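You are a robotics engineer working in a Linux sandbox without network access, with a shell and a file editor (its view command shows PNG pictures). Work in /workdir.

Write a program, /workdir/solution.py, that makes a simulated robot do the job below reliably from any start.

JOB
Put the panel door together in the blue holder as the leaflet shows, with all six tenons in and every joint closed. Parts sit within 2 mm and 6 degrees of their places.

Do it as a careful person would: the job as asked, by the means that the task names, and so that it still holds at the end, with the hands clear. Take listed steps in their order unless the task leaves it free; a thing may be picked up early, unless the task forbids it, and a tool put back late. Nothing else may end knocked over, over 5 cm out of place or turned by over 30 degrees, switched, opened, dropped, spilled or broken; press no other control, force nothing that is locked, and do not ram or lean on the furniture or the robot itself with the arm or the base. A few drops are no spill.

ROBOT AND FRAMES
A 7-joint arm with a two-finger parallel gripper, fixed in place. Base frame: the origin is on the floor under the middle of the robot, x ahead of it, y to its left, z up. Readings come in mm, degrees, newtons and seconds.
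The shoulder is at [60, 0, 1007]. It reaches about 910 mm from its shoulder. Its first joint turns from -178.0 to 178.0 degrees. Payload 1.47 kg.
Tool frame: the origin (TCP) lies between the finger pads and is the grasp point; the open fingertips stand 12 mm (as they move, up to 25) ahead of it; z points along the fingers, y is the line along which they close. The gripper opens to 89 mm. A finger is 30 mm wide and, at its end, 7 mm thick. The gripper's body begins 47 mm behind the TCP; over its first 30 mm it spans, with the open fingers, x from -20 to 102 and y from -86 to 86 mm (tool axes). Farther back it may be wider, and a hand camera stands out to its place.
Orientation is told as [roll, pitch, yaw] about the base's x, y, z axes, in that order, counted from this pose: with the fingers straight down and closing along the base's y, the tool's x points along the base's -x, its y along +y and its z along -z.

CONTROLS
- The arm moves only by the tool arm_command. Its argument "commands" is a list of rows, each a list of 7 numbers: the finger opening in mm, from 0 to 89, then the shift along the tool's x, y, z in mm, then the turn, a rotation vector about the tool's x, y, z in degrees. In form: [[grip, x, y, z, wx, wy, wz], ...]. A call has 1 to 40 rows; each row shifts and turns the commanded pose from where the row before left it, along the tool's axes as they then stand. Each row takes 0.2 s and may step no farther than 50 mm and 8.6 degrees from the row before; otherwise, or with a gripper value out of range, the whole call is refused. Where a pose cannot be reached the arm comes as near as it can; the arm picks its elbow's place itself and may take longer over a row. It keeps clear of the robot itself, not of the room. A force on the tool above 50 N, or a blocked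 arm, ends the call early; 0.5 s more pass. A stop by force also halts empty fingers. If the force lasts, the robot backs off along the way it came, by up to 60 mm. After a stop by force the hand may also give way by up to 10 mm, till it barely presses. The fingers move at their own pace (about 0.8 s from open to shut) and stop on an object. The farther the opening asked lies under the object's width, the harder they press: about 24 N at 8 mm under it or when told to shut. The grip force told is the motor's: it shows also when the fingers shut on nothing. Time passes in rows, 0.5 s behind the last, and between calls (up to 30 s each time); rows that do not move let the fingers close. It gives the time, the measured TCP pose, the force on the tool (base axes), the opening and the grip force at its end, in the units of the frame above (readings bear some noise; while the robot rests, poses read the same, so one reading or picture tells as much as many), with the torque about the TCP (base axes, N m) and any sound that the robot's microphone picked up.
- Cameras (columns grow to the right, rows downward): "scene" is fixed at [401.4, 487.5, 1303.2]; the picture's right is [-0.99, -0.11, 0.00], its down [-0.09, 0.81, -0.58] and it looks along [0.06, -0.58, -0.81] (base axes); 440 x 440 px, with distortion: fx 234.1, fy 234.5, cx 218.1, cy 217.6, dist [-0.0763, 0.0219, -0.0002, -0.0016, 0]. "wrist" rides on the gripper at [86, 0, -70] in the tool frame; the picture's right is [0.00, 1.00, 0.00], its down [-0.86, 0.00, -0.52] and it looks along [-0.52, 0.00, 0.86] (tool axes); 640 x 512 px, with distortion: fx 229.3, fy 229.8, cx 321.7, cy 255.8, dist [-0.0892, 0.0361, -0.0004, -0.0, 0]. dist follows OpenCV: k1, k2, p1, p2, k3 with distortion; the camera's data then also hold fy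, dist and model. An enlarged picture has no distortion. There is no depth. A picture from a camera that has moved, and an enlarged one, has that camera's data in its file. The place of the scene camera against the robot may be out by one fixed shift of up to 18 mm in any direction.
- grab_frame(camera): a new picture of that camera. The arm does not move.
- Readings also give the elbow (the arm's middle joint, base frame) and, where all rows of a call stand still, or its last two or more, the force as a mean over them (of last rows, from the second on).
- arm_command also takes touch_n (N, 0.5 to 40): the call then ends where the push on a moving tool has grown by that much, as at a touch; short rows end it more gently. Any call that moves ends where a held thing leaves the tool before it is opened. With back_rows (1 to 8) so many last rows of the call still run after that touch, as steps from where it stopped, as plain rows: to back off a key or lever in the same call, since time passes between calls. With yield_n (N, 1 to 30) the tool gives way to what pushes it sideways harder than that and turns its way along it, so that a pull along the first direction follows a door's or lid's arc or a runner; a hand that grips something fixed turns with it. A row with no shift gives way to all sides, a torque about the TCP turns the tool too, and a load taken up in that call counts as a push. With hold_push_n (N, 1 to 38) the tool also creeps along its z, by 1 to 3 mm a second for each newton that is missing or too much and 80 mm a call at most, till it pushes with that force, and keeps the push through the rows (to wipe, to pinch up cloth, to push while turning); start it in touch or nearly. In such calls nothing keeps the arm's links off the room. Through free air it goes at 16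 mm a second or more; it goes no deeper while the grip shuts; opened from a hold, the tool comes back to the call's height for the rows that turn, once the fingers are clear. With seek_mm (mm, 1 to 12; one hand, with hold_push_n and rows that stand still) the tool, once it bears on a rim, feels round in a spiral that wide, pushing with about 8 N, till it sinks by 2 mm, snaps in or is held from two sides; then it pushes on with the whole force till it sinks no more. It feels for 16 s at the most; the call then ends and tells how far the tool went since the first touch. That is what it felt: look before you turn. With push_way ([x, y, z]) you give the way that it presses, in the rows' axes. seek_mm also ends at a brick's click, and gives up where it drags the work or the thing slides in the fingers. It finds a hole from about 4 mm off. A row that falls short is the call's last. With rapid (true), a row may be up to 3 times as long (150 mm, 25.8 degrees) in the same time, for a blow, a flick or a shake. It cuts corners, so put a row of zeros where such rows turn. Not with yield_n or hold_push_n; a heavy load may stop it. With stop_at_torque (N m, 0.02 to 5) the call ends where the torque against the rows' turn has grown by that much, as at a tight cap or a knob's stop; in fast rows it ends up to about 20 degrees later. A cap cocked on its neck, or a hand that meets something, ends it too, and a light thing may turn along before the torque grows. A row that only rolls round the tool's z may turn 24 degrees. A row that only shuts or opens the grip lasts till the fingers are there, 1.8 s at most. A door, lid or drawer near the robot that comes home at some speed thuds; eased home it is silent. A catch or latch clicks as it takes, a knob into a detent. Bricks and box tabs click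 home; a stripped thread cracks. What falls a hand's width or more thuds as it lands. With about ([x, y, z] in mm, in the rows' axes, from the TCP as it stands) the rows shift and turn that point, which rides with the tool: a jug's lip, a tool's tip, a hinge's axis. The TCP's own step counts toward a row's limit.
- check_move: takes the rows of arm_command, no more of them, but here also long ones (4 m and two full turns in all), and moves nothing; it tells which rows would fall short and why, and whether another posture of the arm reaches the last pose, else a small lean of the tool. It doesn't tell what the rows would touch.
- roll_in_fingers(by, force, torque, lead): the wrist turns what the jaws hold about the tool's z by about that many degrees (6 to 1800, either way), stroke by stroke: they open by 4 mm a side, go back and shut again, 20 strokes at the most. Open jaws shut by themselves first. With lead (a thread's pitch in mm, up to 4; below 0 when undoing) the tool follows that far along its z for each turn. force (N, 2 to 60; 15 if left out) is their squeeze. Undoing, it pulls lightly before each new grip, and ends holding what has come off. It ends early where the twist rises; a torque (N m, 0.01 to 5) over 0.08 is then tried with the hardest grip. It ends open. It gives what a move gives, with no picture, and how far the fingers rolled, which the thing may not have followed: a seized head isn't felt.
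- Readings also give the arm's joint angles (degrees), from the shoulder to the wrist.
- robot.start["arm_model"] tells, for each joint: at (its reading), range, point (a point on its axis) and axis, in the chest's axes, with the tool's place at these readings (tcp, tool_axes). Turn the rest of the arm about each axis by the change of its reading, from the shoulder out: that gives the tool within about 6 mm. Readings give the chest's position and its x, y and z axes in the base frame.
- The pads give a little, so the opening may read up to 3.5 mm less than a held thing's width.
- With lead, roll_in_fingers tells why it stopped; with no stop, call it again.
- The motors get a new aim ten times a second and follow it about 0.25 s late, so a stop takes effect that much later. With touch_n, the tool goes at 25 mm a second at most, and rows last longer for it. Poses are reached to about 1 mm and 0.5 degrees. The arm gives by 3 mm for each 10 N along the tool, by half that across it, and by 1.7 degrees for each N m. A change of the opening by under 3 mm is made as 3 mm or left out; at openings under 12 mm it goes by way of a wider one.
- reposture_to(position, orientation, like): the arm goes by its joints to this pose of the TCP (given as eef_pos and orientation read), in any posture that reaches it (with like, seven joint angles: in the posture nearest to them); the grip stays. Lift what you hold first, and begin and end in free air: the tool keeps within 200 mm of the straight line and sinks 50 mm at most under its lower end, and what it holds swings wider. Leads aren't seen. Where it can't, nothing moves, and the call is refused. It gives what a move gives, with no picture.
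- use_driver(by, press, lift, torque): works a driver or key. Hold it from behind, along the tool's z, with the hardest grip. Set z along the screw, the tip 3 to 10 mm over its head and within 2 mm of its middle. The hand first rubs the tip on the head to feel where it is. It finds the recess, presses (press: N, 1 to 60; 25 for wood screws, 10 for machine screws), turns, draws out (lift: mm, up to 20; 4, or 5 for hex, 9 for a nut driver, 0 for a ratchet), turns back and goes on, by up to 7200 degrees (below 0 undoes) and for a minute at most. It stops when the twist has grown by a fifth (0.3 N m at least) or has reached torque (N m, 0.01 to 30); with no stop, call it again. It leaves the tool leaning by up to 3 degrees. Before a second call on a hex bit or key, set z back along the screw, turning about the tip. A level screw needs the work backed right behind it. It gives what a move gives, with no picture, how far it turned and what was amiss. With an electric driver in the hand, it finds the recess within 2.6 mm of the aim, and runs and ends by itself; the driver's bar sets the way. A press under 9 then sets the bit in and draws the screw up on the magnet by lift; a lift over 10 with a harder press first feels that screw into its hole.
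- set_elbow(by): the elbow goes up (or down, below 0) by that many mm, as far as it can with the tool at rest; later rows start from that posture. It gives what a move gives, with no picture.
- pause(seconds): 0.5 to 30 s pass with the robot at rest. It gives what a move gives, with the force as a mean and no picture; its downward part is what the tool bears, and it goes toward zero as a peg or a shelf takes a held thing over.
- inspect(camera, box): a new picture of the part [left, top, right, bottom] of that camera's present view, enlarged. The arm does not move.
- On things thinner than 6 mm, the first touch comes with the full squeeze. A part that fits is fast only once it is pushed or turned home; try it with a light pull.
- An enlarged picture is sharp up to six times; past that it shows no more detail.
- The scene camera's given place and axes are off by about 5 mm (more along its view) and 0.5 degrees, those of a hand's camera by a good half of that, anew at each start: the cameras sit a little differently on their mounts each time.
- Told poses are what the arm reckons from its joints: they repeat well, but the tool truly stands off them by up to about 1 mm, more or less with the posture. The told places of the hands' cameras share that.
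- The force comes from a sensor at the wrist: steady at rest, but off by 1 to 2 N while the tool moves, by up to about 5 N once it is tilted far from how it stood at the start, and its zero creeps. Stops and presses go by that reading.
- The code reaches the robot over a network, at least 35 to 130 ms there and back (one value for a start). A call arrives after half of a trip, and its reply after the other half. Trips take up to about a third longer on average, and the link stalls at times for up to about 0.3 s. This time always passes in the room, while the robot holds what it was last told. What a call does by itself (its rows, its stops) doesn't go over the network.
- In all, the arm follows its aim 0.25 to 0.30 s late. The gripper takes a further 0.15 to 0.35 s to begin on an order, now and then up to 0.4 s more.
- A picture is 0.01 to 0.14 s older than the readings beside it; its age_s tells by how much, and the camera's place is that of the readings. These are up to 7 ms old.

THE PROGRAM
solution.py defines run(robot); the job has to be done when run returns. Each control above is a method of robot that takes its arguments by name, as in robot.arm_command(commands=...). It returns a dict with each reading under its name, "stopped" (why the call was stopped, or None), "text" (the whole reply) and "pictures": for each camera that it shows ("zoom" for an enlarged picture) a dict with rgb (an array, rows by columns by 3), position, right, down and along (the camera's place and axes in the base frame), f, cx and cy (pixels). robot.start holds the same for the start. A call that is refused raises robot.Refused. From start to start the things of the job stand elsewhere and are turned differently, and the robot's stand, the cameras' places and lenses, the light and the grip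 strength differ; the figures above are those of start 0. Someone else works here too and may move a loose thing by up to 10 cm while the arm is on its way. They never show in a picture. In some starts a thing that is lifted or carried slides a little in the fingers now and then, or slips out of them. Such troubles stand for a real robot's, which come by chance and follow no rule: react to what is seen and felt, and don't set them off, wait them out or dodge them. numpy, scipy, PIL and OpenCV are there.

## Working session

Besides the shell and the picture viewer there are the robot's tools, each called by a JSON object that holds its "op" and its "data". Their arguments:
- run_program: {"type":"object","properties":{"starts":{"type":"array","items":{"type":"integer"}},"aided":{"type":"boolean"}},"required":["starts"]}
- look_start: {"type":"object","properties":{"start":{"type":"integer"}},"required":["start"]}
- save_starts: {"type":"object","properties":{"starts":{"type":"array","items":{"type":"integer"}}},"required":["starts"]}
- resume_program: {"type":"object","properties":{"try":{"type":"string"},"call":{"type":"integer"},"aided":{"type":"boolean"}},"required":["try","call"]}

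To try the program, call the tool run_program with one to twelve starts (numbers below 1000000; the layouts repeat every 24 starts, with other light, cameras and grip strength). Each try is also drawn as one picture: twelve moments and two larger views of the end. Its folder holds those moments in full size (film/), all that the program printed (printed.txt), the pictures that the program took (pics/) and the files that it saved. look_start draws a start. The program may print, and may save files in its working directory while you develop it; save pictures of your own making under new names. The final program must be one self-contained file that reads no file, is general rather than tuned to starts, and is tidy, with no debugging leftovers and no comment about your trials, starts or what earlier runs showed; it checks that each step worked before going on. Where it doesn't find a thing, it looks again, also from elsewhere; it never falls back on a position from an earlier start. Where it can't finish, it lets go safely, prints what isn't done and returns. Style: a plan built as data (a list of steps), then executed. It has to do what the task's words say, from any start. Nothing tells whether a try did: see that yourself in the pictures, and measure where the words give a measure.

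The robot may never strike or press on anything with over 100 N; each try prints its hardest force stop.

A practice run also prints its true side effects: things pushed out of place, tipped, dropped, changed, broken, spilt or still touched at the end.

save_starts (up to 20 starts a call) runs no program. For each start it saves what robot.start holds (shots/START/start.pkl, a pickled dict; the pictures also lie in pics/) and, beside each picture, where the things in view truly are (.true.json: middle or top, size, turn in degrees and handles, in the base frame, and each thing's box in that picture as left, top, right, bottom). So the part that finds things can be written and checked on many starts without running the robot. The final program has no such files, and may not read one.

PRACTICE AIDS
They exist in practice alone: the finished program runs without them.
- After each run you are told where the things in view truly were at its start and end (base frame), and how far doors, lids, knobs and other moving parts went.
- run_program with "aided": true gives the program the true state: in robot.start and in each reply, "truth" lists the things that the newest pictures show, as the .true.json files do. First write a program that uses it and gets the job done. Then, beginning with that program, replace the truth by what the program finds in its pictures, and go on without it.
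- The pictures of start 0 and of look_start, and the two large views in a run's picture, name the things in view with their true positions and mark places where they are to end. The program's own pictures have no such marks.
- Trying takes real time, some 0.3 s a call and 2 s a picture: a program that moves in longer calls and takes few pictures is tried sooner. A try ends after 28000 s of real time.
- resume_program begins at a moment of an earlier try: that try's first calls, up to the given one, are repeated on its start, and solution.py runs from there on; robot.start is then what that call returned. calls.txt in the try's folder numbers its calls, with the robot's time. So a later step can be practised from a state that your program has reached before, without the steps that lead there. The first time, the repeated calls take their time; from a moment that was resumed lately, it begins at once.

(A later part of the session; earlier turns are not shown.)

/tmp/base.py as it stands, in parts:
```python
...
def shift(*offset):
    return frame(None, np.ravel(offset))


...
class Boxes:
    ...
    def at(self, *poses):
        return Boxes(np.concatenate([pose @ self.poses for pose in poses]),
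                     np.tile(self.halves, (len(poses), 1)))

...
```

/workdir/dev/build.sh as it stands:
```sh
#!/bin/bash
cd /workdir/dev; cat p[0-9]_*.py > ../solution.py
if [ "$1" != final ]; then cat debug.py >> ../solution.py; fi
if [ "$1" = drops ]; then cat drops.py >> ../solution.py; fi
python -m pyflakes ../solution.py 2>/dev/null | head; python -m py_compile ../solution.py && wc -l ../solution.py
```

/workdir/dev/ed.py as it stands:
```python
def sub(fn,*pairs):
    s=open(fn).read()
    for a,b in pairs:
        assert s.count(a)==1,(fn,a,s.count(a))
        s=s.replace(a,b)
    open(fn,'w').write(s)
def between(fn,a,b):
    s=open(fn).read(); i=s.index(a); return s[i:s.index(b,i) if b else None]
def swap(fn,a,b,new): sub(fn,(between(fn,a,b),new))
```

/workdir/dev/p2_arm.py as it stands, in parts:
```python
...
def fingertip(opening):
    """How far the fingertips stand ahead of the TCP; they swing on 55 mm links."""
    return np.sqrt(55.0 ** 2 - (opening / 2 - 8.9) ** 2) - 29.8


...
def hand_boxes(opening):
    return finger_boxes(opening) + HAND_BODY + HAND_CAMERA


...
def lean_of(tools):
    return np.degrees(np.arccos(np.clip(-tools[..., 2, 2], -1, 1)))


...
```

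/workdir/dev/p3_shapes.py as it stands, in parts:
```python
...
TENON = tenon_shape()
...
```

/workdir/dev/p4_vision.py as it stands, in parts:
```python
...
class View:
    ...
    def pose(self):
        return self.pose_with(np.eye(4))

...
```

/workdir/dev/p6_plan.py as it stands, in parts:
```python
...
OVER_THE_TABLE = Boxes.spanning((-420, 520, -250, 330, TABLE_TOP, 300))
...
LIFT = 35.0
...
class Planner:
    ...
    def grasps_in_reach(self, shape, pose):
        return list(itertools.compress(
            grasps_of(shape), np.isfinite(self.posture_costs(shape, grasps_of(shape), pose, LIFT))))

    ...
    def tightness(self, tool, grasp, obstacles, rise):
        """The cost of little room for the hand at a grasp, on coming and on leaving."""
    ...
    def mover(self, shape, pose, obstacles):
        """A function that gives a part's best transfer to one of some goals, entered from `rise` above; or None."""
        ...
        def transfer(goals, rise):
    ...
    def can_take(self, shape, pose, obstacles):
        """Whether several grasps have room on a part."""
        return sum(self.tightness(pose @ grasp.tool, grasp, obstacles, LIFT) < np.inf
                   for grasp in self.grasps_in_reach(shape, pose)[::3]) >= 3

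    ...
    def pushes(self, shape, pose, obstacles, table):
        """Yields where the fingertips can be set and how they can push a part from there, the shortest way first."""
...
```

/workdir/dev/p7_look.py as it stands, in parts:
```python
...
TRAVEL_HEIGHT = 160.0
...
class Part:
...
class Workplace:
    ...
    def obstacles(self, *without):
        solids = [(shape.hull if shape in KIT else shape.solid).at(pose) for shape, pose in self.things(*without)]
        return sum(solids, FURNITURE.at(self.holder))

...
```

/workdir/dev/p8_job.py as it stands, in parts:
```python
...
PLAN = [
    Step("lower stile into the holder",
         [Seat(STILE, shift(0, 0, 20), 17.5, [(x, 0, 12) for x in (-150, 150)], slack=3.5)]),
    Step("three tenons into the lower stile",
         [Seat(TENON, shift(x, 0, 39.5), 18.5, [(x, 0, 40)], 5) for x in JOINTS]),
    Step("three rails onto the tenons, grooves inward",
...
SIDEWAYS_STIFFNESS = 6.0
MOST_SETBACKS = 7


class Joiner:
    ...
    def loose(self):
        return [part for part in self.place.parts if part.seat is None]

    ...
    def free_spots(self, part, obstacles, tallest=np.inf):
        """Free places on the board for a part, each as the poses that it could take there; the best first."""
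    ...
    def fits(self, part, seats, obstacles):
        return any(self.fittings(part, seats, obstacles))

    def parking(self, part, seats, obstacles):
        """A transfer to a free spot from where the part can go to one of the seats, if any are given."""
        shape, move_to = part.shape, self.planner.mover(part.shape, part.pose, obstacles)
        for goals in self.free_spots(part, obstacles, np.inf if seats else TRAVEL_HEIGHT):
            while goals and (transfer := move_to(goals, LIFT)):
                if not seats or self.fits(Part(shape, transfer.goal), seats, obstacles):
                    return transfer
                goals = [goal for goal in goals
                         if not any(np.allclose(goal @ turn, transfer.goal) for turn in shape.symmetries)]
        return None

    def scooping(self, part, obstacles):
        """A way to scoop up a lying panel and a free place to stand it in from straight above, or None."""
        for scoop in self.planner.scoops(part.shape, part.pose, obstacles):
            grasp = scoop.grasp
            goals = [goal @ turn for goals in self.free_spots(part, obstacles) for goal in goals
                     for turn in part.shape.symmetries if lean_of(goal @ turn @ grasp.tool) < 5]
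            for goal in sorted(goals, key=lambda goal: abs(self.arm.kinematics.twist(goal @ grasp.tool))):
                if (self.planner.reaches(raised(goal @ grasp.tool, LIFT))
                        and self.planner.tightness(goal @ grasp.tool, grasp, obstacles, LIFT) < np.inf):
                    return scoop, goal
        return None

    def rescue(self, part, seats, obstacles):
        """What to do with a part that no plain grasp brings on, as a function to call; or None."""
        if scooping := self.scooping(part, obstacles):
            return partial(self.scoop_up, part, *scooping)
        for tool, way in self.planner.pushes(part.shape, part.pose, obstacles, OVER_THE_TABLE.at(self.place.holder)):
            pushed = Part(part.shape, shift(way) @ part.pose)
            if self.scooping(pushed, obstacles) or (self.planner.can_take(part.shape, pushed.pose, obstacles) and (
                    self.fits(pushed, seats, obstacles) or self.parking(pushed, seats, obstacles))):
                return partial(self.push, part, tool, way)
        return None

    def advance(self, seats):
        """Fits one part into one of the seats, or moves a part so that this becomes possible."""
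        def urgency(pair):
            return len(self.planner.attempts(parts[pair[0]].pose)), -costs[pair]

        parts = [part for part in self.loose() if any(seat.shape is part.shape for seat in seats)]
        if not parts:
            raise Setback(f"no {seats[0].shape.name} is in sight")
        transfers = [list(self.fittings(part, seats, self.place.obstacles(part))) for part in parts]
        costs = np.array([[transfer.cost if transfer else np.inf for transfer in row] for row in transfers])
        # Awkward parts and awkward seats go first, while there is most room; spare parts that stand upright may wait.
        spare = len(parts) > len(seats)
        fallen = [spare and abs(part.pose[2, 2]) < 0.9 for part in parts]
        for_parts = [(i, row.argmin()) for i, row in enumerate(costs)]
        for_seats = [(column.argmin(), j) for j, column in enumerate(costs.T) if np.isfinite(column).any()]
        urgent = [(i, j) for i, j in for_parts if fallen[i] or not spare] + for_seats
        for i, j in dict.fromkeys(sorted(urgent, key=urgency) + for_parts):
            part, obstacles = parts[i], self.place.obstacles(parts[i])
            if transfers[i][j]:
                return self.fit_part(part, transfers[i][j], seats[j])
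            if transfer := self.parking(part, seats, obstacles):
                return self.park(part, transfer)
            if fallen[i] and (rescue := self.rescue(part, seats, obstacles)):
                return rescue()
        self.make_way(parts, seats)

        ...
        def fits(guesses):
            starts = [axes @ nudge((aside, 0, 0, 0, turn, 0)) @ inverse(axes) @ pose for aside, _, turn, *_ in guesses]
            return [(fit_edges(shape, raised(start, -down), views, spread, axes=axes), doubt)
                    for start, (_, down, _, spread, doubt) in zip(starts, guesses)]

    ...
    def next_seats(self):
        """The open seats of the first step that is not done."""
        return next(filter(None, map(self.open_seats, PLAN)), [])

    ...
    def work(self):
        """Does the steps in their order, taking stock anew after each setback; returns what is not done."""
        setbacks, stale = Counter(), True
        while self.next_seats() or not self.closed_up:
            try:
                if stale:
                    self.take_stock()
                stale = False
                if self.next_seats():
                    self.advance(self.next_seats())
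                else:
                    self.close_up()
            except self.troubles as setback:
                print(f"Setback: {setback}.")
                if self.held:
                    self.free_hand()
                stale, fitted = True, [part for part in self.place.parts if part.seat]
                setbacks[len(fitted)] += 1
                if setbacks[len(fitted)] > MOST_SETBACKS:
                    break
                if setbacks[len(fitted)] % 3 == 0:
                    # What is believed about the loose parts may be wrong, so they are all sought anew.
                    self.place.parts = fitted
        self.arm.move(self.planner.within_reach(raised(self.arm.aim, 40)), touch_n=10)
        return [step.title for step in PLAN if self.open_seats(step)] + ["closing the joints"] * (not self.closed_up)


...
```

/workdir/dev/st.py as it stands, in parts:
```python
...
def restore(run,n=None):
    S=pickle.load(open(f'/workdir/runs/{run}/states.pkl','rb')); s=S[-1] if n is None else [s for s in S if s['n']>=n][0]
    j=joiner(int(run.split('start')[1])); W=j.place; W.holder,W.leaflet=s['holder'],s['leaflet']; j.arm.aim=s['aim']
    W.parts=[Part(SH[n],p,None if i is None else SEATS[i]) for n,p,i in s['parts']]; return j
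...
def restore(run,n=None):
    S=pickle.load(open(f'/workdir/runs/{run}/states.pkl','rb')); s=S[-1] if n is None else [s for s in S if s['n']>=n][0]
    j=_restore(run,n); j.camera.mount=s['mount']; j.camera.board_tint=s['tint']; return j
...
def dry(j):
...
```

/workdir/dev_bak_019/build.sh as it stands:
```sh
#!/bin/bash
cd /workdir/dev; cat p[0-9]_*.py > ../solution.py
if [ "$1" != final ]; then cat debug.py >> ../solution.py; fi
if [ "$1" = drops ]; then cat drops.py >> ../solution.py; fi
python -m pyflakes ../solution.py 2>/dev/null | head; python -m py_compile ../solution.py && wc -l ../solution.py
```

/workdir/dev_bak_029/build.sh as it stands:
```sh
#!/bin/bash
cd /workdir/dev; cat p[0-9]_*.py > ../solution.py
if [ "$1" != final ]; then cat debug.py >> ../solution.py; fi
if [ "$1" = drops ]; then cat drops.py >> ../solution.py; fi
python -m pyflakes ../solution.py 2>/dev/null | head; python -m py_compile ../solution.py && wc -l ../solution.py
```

```bash
cd /workdir/dev; export PYTHONPATH=.:$PYTHONPATH; cat > t16.py <<'E'
from st import *
j=restore('029_start107',177); seats=j.next_seats()
parts=[p for p in j.loose() if p.shape is TENON]
p=[p for p in parts if abs(p.pose[2,2])<0.9][0]
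obs=j.place.obstacles(p); P=j.planner
def show(pose):
    G=P.grasps_in_reach(TENON,pose)
    print(pose[:3,3],sorted(Counter((int(g.width),int(lean_of(pose@g.tool).round()),bool(P.tightness(pose@g.tool,g,obs,LIFT)<np.inf)) for g in G).items()))
    print('   fits',j.fits(Part(TENON,pose),seats,obs), 'upper',j.fits(Part(TENON,pose),PLAN[4].seats,obs))
    t=j.parking(Part(TENON,pose),seats,obs); print('   park',t and (t.goal[:3,3],t.goal[2,:3],t.grasp.width,lean_of(t.tool),lean_of(pose@t.grasp.tool)))
show(p.pose); show(shift(34.96,-1.59,0)@p.pose)
for goals in list(j.free_spots(p,obs))[12:13]:
    for g in goals[:4]: show(g)
print(fingertip(20),fingertip(8))
E
python t16.py 2>&1 | tail -45; sed -n 1,54p p2_arm.py
```

```text
[561.03 273.13 753.2 ] [((20, 0, False), 7), ((20, 0, True), 9), ((20, 15, False), 7), ((20, 15, True), 9), ((20, 30, False), 10), ((20, 30, True), 2), ((20, 45, False), 6), ((20, 60, False), 4), ((36, 0, True), 3), ((36, 15, True), 2), ((36, 30, True), 1), ((36, 45, False), 1), ((36, 60, False), 1)]
   fits False upper False
   park None
[595.99 271.54 753.2 ] [((20, 0, False), 12), ((20, 0, True), 4), ((20, 15, False), 12), ((20, 15, True), 4), ((20, 30, False), 9), ((20, 30, True), 3), ((20, 45, False), 4), ((20, 60, False), 4), ((36, 0, False), 3), ((36, 15, False), 2), ((36, 30, False), 1), ((36, 45, False), 1), ((36, 60, False), 1)]
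   fits False upper True
   park (array([ 455.81, -109.53,  766.88]), array([-0., -0., -1.]), np.float64(20.0), np.float64(59.99999999998628), np.float64(30.00034570770399))
[555.69  10.56 752.88] [((20, 0, False), 6), ((20, 0, True), 10), ((20, 15, False), 4), ((20, 15, True), 12), ((20, 30, False), 6), ((20, 30, True), 6), ((20, 45, False), 8), ((20, 60, False), 8), ((36, 0, True), 3), ((36, 15, True), 2), ((36, 30, False), 1), ((36, 30, True), 1), ((36, 45, True), 1), ((36, 60, False), 1)]
   fits False upper True
   park (array([ 455.81, -109.53,  766.88]), array([ 0.,  0., -1.]), np.float64(20.0), np.float64(59.99999999998628), np.float64(30.000000000028198))
[555.69  10.56 752.88] [((20, 0, False), 6), ((20, 0, True), 9), ((20, 15, False), 3), ((20, 15, True), 10), ((20, 30, False), 5), ((20, 30, True), 4), ((20, 45, False), 6), ((20, 60, False), 4), ((36, 0, True), 4), ((36, 15, True), 2), ((36, 30, False), 1), ((36, 30, True), 1), ((36, 45, False), 2), ((36, 60, False), 1)]
   fits False upper True
   park (array([ 455.81, -109.53,  766.88]), array([-0.,  0.,  1.]), np.float64(20.0), np.float64(59.999999999986265), np.float64(29.99999999997303))
[555.69  10.56 752.88] [((20, 0, False), 3), ((20, 0, True), 5), ((20, 15, False), 2), ((20, 15, True), 6), ((20, 30, False), 4), ((20, 30, True), 2), ((20, 45, True), 1), ((20, 60, False), 2), ((36, 0, True), 6), ((36, 15, True), 4), ((36, 30, True), 4), ((36, 45, False), 4), ((36, 60, False), 4)]
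   fits False upper False
   park None
[555.69  10.56 752.88] [((20, 0, False), 3), ((20, 0, True), 6), ((20, 15, False), 2), ((20, 15, True), 6), ((20, 30, False), 4), ((20, 30, True), 2), ((20, 45, False), 5), ((20, 60, False), 3), ((36, 0, True), 5), ((36, 15, True), 4), ((36, 30, False), 1), ((36, 30, True), 2), ((36, 45, False), 3), ((36, 60, False), 2)]
   fits False upper False
   park None
25.188998899779943 24.98129242725111
# ---------------------------------------------------------------- arm and hand

TOOL_DOWN = frame(np.diag([-1.0, 1.0, -1.0]))
WIDE_OPEN = 89.0
CAMERA_PLACE = np.array([86.0, 0.0, -70.0])
HAND_BODY = Boxes.spanning(
    (-20, 20, -50, 50, -77, -47), (-36, 36, -50, 50, -150, -77), (-64, -30, -16, 16, -125, -80),
    (-46, 46, -46, 46, -290, -150))
HAND_CAMERA = Boxes.spanning((72, 106, -15, 15, -100, -64), (30, 85, -7, 7, -135, -85))


def fingertip(opening):
    """How far the fingertips stand ahead of the TCP; they swing on 55 mm links."""
    return np.sqrt(55.0 ** 2 - (opening / 2 - 8.9) ** 2) - 29.8


def finger_boxes(opening):
    pad, tip = opening / 2, fingertip(opening)
    finger = [(15, pad, pad + 7, tip - 12, tip), (15, pad, pad + 12, tip - 37, tip - 12),
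              (16, pad, pad + 26, tip - 60, tip - 37), (14, 20, max(pad + 42, 68), -100, tip - 52)]
    return Boxes.spanning(*[(-x, x, side * y0, side * y1, z0, z1)
                            for x, y0, y1, z0, z1 in finger for side in (1, -1)])


def hand_boxes(opening):
    return finger_boxes(opening) + HAND_BODY + HAND_CAMERA


def tool_pose(place, yaw, lean=(0, 0)):
    """The tool turned about the vertical, then leant by a horizontal rotation vector."""
    return shift(place) @ spin([*lean, 0]) @ spin(Z * yaw) @ TOOL_DOWN


def yaw_of(tools):
    return np.degrees(np.arctan2(-tools[..., 1, 0] - tools[..., 0, 1], tools[..., 1, 1] - tools[..., 0, 0]))


def lean_of(tools):
    return np.degrees(np.arccos(np.clip(-tools[..., 2, 2], -1, 1)))


def straight(start, end, step=40.0, turn=7.5):
    """Evenly spaced poses after the start, up to the end."""
    change = difference(start, end)
    count = int(max(np.linalg.norm(change[:3]) / step, np.linalg.norm(change[3:]) / turn)) + 1
    return [start @ nudge(change * (i + 1) / count) for i in range(count)]


def nearest_on(path, pose):
    """The pose on the path that is nearest to a given one, or that one if it lies well off the path."""
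    fine = [path[0]] + [stop for pair in zip(path, path[1:]) for stop in straight(*pair, 0.5, 0.2)]
    best = min(fine, key=lambda stop: np.abs((stop - pose) * (200, 200, 200, 1)).sum())
    return best if np.all(np.less(distance(best, pose), (4, 1.5))) else pose
```

```bash
cd /workdir/dev; export PYTHONPATH=.:$PYTHONPATH; cat > e_.py <<'E'
from ed import *
swap('p8_job.py','    def parking(','    def scooping(','''    def parking(self, part, seats, obstacles, twice=False):
        """A transfer to a free spot from where the part can go to one of the seats, if any are given.

        With `twice`, it may have to be set down once more on its way there.
        """
        shape, move_to = part.shape, self.planner.mover(part.shape, part.pose, obstacles)
        for goals in self.free_spots(part, obstacles, np.inf if seats else TRAVEL_HEIGHT):
            while goals and (transfer := move_to(goals, LIFT)):
                parked = Part(shape, transfer.goal)
                if not seats or (self.parking if twice else self.fits)(parked, seats, obstacles):
                    return transfer
                goals = [goal for goal in goals
                         if not any(np.allclose(goal @ turn, transfer.goal) for turn in shape.symmetries)]
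        return None

''')
swap('p8_job.py','        for tool, way in self.planner.pushes','    def advance(','''        if transfer := self.parking(part, seats, obstacles, twice=True):
            return partial(self.park, part, transfer)
        for tool, way in self.planner.pushes(part.shape, part.pose, obstacles, OVER_THE_TABLE.at(self.place.holder)):
            pushed = Part(part.shape, shift(way) @ part.pose)
            if self.scooping(pushed, obstacles) or self.planner.can_take(part.shape, pushed.pose, obstacles):
                return partial(self.push, part, tool, way)
        return None

''')
sub('p8_job.py',('''        while self.next_seats() or not self.closed_up:
            try:
''','''        for _ in range(MOST_MOVES):
            if self.closed_up and not self.next_seats():
                break
            try:
'''),('MOST_SETBACKS = 7\n','MOST_SETBACKS, MOST_MOVES = 7, 90\n'))
sub('p2_arm.py',('def hand_boxes(','@cache\ndef hand_boxes('))
E
python e_.py; cat > t16.py <<'E'
from st import *
j=restore('029_start107',177); seats=j.next_seats()
t0=time.time(); dry(j); print(time.time()-t0)
E
python t16.py; grep -n "hand_boxes(" p*.py | head -20; cat debug.py | head -120
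```

```text
  PARK tenon 20.0 0.0 0.0 [555.69  10.56 752.88] [-0. -1. -0.] 8.3
20.78014039993286
p2_arm.py:26:def hand_boxes(opening):
p6_plan.py:156:        opened, closed = hand_boxes(grasp.opening), hand_boxes(grasp.width)
p6_plan.py:199:            hand = hand_boxes(scoops[index].opening)
p6_plan.py:210:        hand, middle = hand_boxes(0), hull.poses[0, :3, 3]
p6_plan.py:219:        hand, body = hand_boxes(0), shape.hull.grown(-2)
p7_look.py:111:        carried = hand_boxes(self.arm.gap) + self.load
p7_look.py:138:        return [pose for pose in poses if self.planner.room(pose, hand_boxes(WIDE_OPEN), self.obstacles()) > 12]
p7_look.py:168:            if self.planner.room(pose, hand_boxes(self.arm.opening), self.obstacles()) > 15:


# ======== development harness (not part of the final program)
import pickle, time, sys, traceback
np.set_printoptions(precision=2, suppress=True, linewidth=200)
_LOG = []; _FITS = []; _N = [0, 0.0]; _TRUTH = {}; _PIC = {}
def _log(*a):
    line = '%03d %5.0f ' % tuple(_N) + ' '.join(str(x) for x in a)
    with open('log.txt', 'a') as f: f.write(line + '\n')
_SEEN = []; _JOB = []
def _watch(out):
    held = _JOB and _JOB[0].held
    for t in out['truth']:
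        c = np.array(t['centre'], float)
        if not any(w in t['name'] for w in ('rail', 'stile', 'tenon', 'panel', 'leaflet', 'holder', 'board')): continue
        if held and held.shape.name in t['name'] and np.linalg.norm(c - (_JOB[0].arm.tool @ _JOB[0].grip)[:3, 3]) < 4: continue
        if not any(n == t['name'] and np.linalg.norm(c - p) < 2.5 for n, p in _SEEN):
            _SEEN.append((t['name'], c))
            if _N[0] > 20: _log('TRUTH', t['name'], c, {k: v for k, v in t.items() if 'turn' in k or 'tilt' in k or 'yaw' in k})
_ji = Joiner.__init__
def _jinit(s, r): _ji(s, r); _JOB.append(s)
Joiner.__init__ = _jinit
class _Robot:
    def __init__(s, r):
        s._r = r; s.start = r.start; s.Refused = r.Refused
        if r.start.get('truth'): _watch(r.start)
    def __getattr__(s, name):
        def call(**k):
            _N[0] += 1
            try: out = getattr(s._r, name)(**k)
            except s.Refused as e:
                _log('REFUSED', name, e); raise
            _N[1] = out.get('clock', _N[1])
            for p in (out.get('pictures') or {}).values(): p['call'] = _N[0]
            if out.get('truth'): _watch(out)
            if name in ('set_elbow',): _log(name, k, out['joint angles'])
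            if out.get('stopped'): _log('  stop:', out['stopped'][:150].replace('the force on the tool changed by as much as was asked; the commanded pose now lies on the row\'s line, as far along as the tool got', 'touch'), np.array(out['force']), 'gap', out['finger_gap'])
            for w in ('thud', 'click', 'sound', 'crack'):
                if w in out['text'] and name != 'inspect': _log('  SOUND', [l for l in out['text'].split('\n') if w in l][:1]); break
            return out
        return call
_vi = View.__init__
def _vinit(s, picture, tool, opening, camera):
    _vi(s, picture, tool, opening, camera); s.meta = {k: v for k, v in picture.items() if k != 'rgb'}; s.opening = opening
View.__init__ = _vinit
_fe = fit_edges
def fit_edges(shape, pose, views, spread, screens=Boxes(), axes=None):
    f = _fe(shape, pose, views, spread, screens, axes); who = sys._getframe(1).f_code.co_name
    if who == '<listcomp>': who = sys._getframe(2).f_code.co_name
    if who == 'fits': who = 'measure_grip'
    a = pose if axes is None else axes
    d = difference(a, f.pose @ inverse(pose) @ a)
    if who == '<genexpr>': who = sys._getframe(2).f_code.co_name
    if who not in ('find_holder', 'find_leaflet', 'search', 'calibrate'):
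        _log('  fit', who, shape.name, [v.meta.get('call') for v in views][-3:], d, 'sup %.2f/%.2f n %d' % (f.support, f.weakest, f.points))
    _FITS.append(dict(who=who, name=shape.name, edges=shape.edges, solid=(shape.solid.poses, shape.solid.halves), pose=pose, spread=spread, axes=axes,
                      screens=(screens.poses, screens.halves), views=[(v.meta, v.tool, v.opening) for v in views], mount=views[0].camera.mount,
                      tint=views[0].camera.board_tint, result=f.pose, support=f.support, n=_N[0]))
    return f
def _wrap(cls, name, after):
    g = getattr(cls, name)
    def h(s, *a, **k):
        r = g(s, *a, **k); after(s, r, *a, **k); return r
    setattr(cls, name, h)
def _before(cls, name, fn):
    g = getattr(cls, name)
    def h(s, *a, **k):
        fn(s, *a, **k); return g(s, *a, **k)
    setattr(cls, name, h)
def _pp(p): return '%s@%s yaw%.0f tilt%.1f' % (p.shape.name, p.pose[:3, 3].round(1), heading(p.pose[:3, 0]), angle_between(p.pose[:3, 2], Z))
_before(Joiner, 'fit_part', lambda s, p, t, seat: _log('FIT', _pp(p), '->', seat.pose[:3, 3], 'w%d lean %.0f/%.0f cost %.1f' % (t.grasp.width, lean_of(p.pose @ t.grasp.tool), lean_of(t.tool), t.cost), t.grasp.contact))
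_before(Joiner, 'park', lambda s, p, t: _log('PARK', _pp(p), '->', t.goal[:3, 3], 'w%d lean %.0f/%.0f cost %.1f' % (t.grasp.width, lean_of(p.pose @ t.grasp.tool), lean_of(t.tool), t.cost)))
_before(Workplace, 'rise', lambda s, *a: _log('RISE', s.arm.joints.round(), s.arm.aim[:3, 3].round(), len(s.load.poses)))
_before(Joiner, 'push', lambda s, p, t, w: _log('PUSH', _pp(p), w, 'lean %.0f' % lean_of(t)))
_before(Joiner, 'scoop_up', lambda s, p, c, g: _log('SCOOP', _pp(p), 'contact', c.grasp.contact, 'open %.1f lean %.0f' % (c.opening, lean_of(p.pose @ c.path[0])), '->', g[:3, 3]))
_before(Joiner, 'take', lambda s, p, *a: _log('  closed gap', s.arm.gap, 'F', s.arm.force))
_W = [0, 0]
def _w0(s, goal, seat): _W[:] = [s.arm.force, s.arm.torque, goal]
_before(Joiner, 'enters', _w0)
_wrap(Joiner, 'enters', lambda s, r, goal, seat: _log('  enters', r))
_wrap(Joiner, 'lower', lambda s, r, h, force: _log('  lower: above %.2f' % s.above(_W[2]), 'off', (s.arm.tool @ s.grip - _W[2])[:2, 3], 'dF', (s.arm.force - _W[0]).round(1), 'dT', (s.arm.torque - _W[1]) @ s.arm.tool[:3, :3]))
_wrap(Joiner, 'wiggle', lambda s, r, rad: _log('  wiggle', rad, 'above %.2f' % s.above(_W[2]), 'dF', (s.arm.force - _W[0]).round(1), 'dT', (s.arm.torque - _W[1]) @ s.arm.tool[:3, :3]))
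_before(Joiner, 'press_home', lambda s, p: _log('PRESS', _pp(p)))
_wrap(Joiner, 'release', lambda s, r, goal, sp: _log('  released', (r - goal)[:3, 3]))
_wrap(Joiner, 'pick', lambda s, r, p, g: _log('  picked gap', s.arm.gap, 'F', s.arm.force, 'q', s.arm.joints.round()))
_wrap(Arm, 'settle_at', lambda s, r, p, m: _log('  settled', (s.tool - p)[:3, 3], difference(p, s.tool)[3:]))
_wrap(Workplace, 'take_stock', lambda s, r, v: _log('STOCK', s.holder[:3, 3], s.leaflet is not None, [_pp(p) for p in s.parts if p.seat is None and (p.shape is not TENON or p.pose[2, 2] < 0.99)], len(s.parts)))
_ev = edge_votes
def edge_votes(*a):
    r = _ev(*a); _log('  votes', r); return r
_fi = Evidence.fill
def _fill(s, shape, pose):
    r = _fi(s, shape, pose)
    if r is not None and r < 0.3 and sys._getframe(1).f_code.co_name == 'is_gone': _log('  fill', shape.name, pose[:3, 3].round(), round(r, 2))
    return r
Evidence.fill = _fill
_si = Setback.__init__
def _sinit(s, *a): _log('SETBACK', *a); _si(s, *a)
Setback.__init__ = _sinit
_run = run
def run(robot):
    t0 = time.time()
    try: _run(_Robot(robot))
    except Exception:
        _log(traceback.format_exc()); print(traceback.format_exc()[-600:])
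    pickle.dump(_FITS, open('fits.pkl', 'wb')); _log('END real %.0f cpu %.0f' % (time.time() - t0, time.process_time()))
_STATES = []
def _dump(s, seats):
    W = s.place; seats_all = [q for st in PLAN for q in st.seats]
    _STATES.append(dict(n=_N[0], holder=W.holder, leaflet=W.leaflet, aim=s.arm.aim, mount=s.camera.mount, tint=s.camera.board_tint,
        parts=[(p.shape.name, p.pose, seats_all.index(p.seat) if p.seat else None) for p in W.parts]))
    pickle.dump(_STATES, open('states.pkl', 'wb'))
_before(Joiner, 'advance', _dump)
```

```bash
cd /workdir/dev; export PYTHONPATH=.:$PYTHONPATH; rm e_.py; (python t8.py 0 1 2 3 4 5 6 7 8 9 10 11 > /tmp/a.txt 2>&1 &) ; python t8.py 12 13 14 15 16 17 18 19 20 21 22 23 > /tmp/b.txt 2>&1; sleep 10; cat /tmp/a.txt /tmp/b.txt | cut -c1-110; grep -c "FAIL\|LOOP\|NOROUTE\|IK" /tmp/a.txt /tmp/b.txt; ./build.sh; awk 'length>120{print FILENAME": "FNR}' p[0-9]_*.py
```

```text
0 18s ten[ 0 10] w20 l0/0 t-31/-19 c4.1 | end[ 0 52] w40 l45/45 t46/-20 c5.2 | PARK end[ 0 48] w40 l15/15 t-2/
1 9s mid[ 0 38] w40 l30/30 t-20/-7 c2.5 | PARK end[ -6 -48] w20 l51/15 t-30/-71 c3.0 | end[-6 46] w20 l60/30 t
2 10s ten[ 1 11] w8 l0/0 t44/-87 c1.2 | ten[ 0 13] w8 l0/0 t53/-87 c1.6 | ten[-1 12] w8 l15/15 t54/75 c1.6 | t
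3 7s mid[ 3 48] w20 l45/45 t63/87 c2.8 | ten[ 0 13] w8 l0/0 t52/86 c1.6 | ten[-1 12] w8 l15/15 t53/-77 c1.6 | 
4 6s ten[ 1 12] w8 l15/15 t36/86 c1.6 | ten[ 0 13] w8 l0/0 t37/69 c1.6 | ten[-1 12] w8 l15/15 t41/56 c1.5
5 11s PARK mid[  0 -42] w40 l30/60 t-17/87 c8.0 | ten[ 0 13] w8 l0/0 t48/81 c1.6 | ten[-1 12] w8 l15/15 t48/-8
6 11s mid[ 0 24] w40 l30/30 t-20/-2 c2.5 | PARK end[  0 -36] w40 l45/45 t-23/-86 c7.0 | ten[ 0 13] w8 l0/0 t48
7 13s PARK end[  0 -50] w40 l45/45 t-38/-43 c7.0 | ten[ 0 13] w8 l0/0 t51/81 c1.6 | ten[-1 12] w8 l15/15 t52/-
8 12s end[-2 48] w20 l30/30 t-19/96 c1.4 | mid[-2 48] w20 l30/30 t33/83 c1.4 | pan[25 53] w6 l30/30 t-65/87 c1
9 12s end[-2 48] w20 l30/30 t52/-102 c1.5 | ten[ 0 13] w8 l0/0 t59/-87 c1.6 | ten[-1 12] w8 l15/15 t62/77 c1.6
10 10s ten[-1 12] w8 l15/15 t40/-87 c1.6 | ten[ 0 13] w8 l0/0 t41/74 c1.6 | ten[-1 12] w8 l15/15 t44/60 c1.5
11 9s ten[-1 12] w8 l15/15 t48/-87 c1.6 | ten[ 0 13] w8 l0/0 t48/77 c1.6 | ten[ 0 13] w8 l0/0 t51/64 c1.6
12 14s ten[ 0 13] w8 l0/0 t48/86 c1.6 | ten[-1 12] w8 l15/15 t52/-77 c1.6 | ten[-1 12] w8 l15/15 t57/71 c1.6
13 9s ten[-1 12] w8 l15/15 t37/-87 c1.6 | ten[ 0 13] w8 l0/0 t41/74 c1.6 | ten[-1 12] w8 l15/15 t44/60 c1.5
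14 12s ten[ 0 13] w8 l0/0 t55/86 c1.6 | ten[-1 12] w8 l15/15 t56/-78 c1.6 | ten[-1 12] w8 l15/15 t60/72 c1.6
15 13s ten[ 0 13] w8 l0/0 t48/-87 c1.6 | ten[-1 12] w8 l15/15 t54/75 c1.6 | ten[-1 12] w8 l15/15 t59/-70 c1.6
16 11s end[-2 48] w20 l30/30 t37/92 c1.4 | ten[-1 12] w8 l15/15 t36/-87 c1.6 | ten[ 0 13] w8 l0/0 t40/74 c1.6 
17 13s end[-2 38] w20 l30/30 t-53/-102 c1.5 | ten[ 0 13] w8 l0/0 t59/-87 c1.6 | ten[-1 12] w8 l15/15 t62/77 c1
18 9s end[-8 31] w20 l45/45 t-12/76 c3.1 | ten[ 0 13] w8 l0/0 t59/-87 c1.6 | ten[-1 12] w8 l15/15 t62/77 c1.6 
19 16s ten[ 0 10] w20 l0/0 t-37/-22 c4.2 | mid[ 0 38] w40 l30/30 t-16/-8 c2.5 | end[-2 48] w20 l30/30 t-108/66
20 13s mid[-13  -1] w20 l45/45 t-28/84 c4.0 | ten[ 0 13] w8 l0/0 t52/86 c1.6 | ten[-1 12] w8 l15/15 t53/-77 c1
21 8s mid[-2 48] w20 l30/30 t-61/75 c1.4 | ten[-1 12] w8 l15/15 t40/-87 c1.6 | ten[ 0 13] w8 l0/0 t41/74 c1.6 
22 8s ten[ 0 13] w8 l0/0 t41/80 c1.6 | ten[-1 12] w8 l15/15 t44/-81 c1.6 | ten[-1 12] w8 l15/15 t49/64 c1.5
23 6s mid[ 7 43] w20 l45/45 t48/73 c2.9 | ten[ 1 12] w8 l15/15 t41/87 c1.6 | ten[ 0 13] w8 l0/0 t41/71 c1.6 | 
/tmp/a.txt:0
/tmp/b.txt:0
2194 ../solution.py
```

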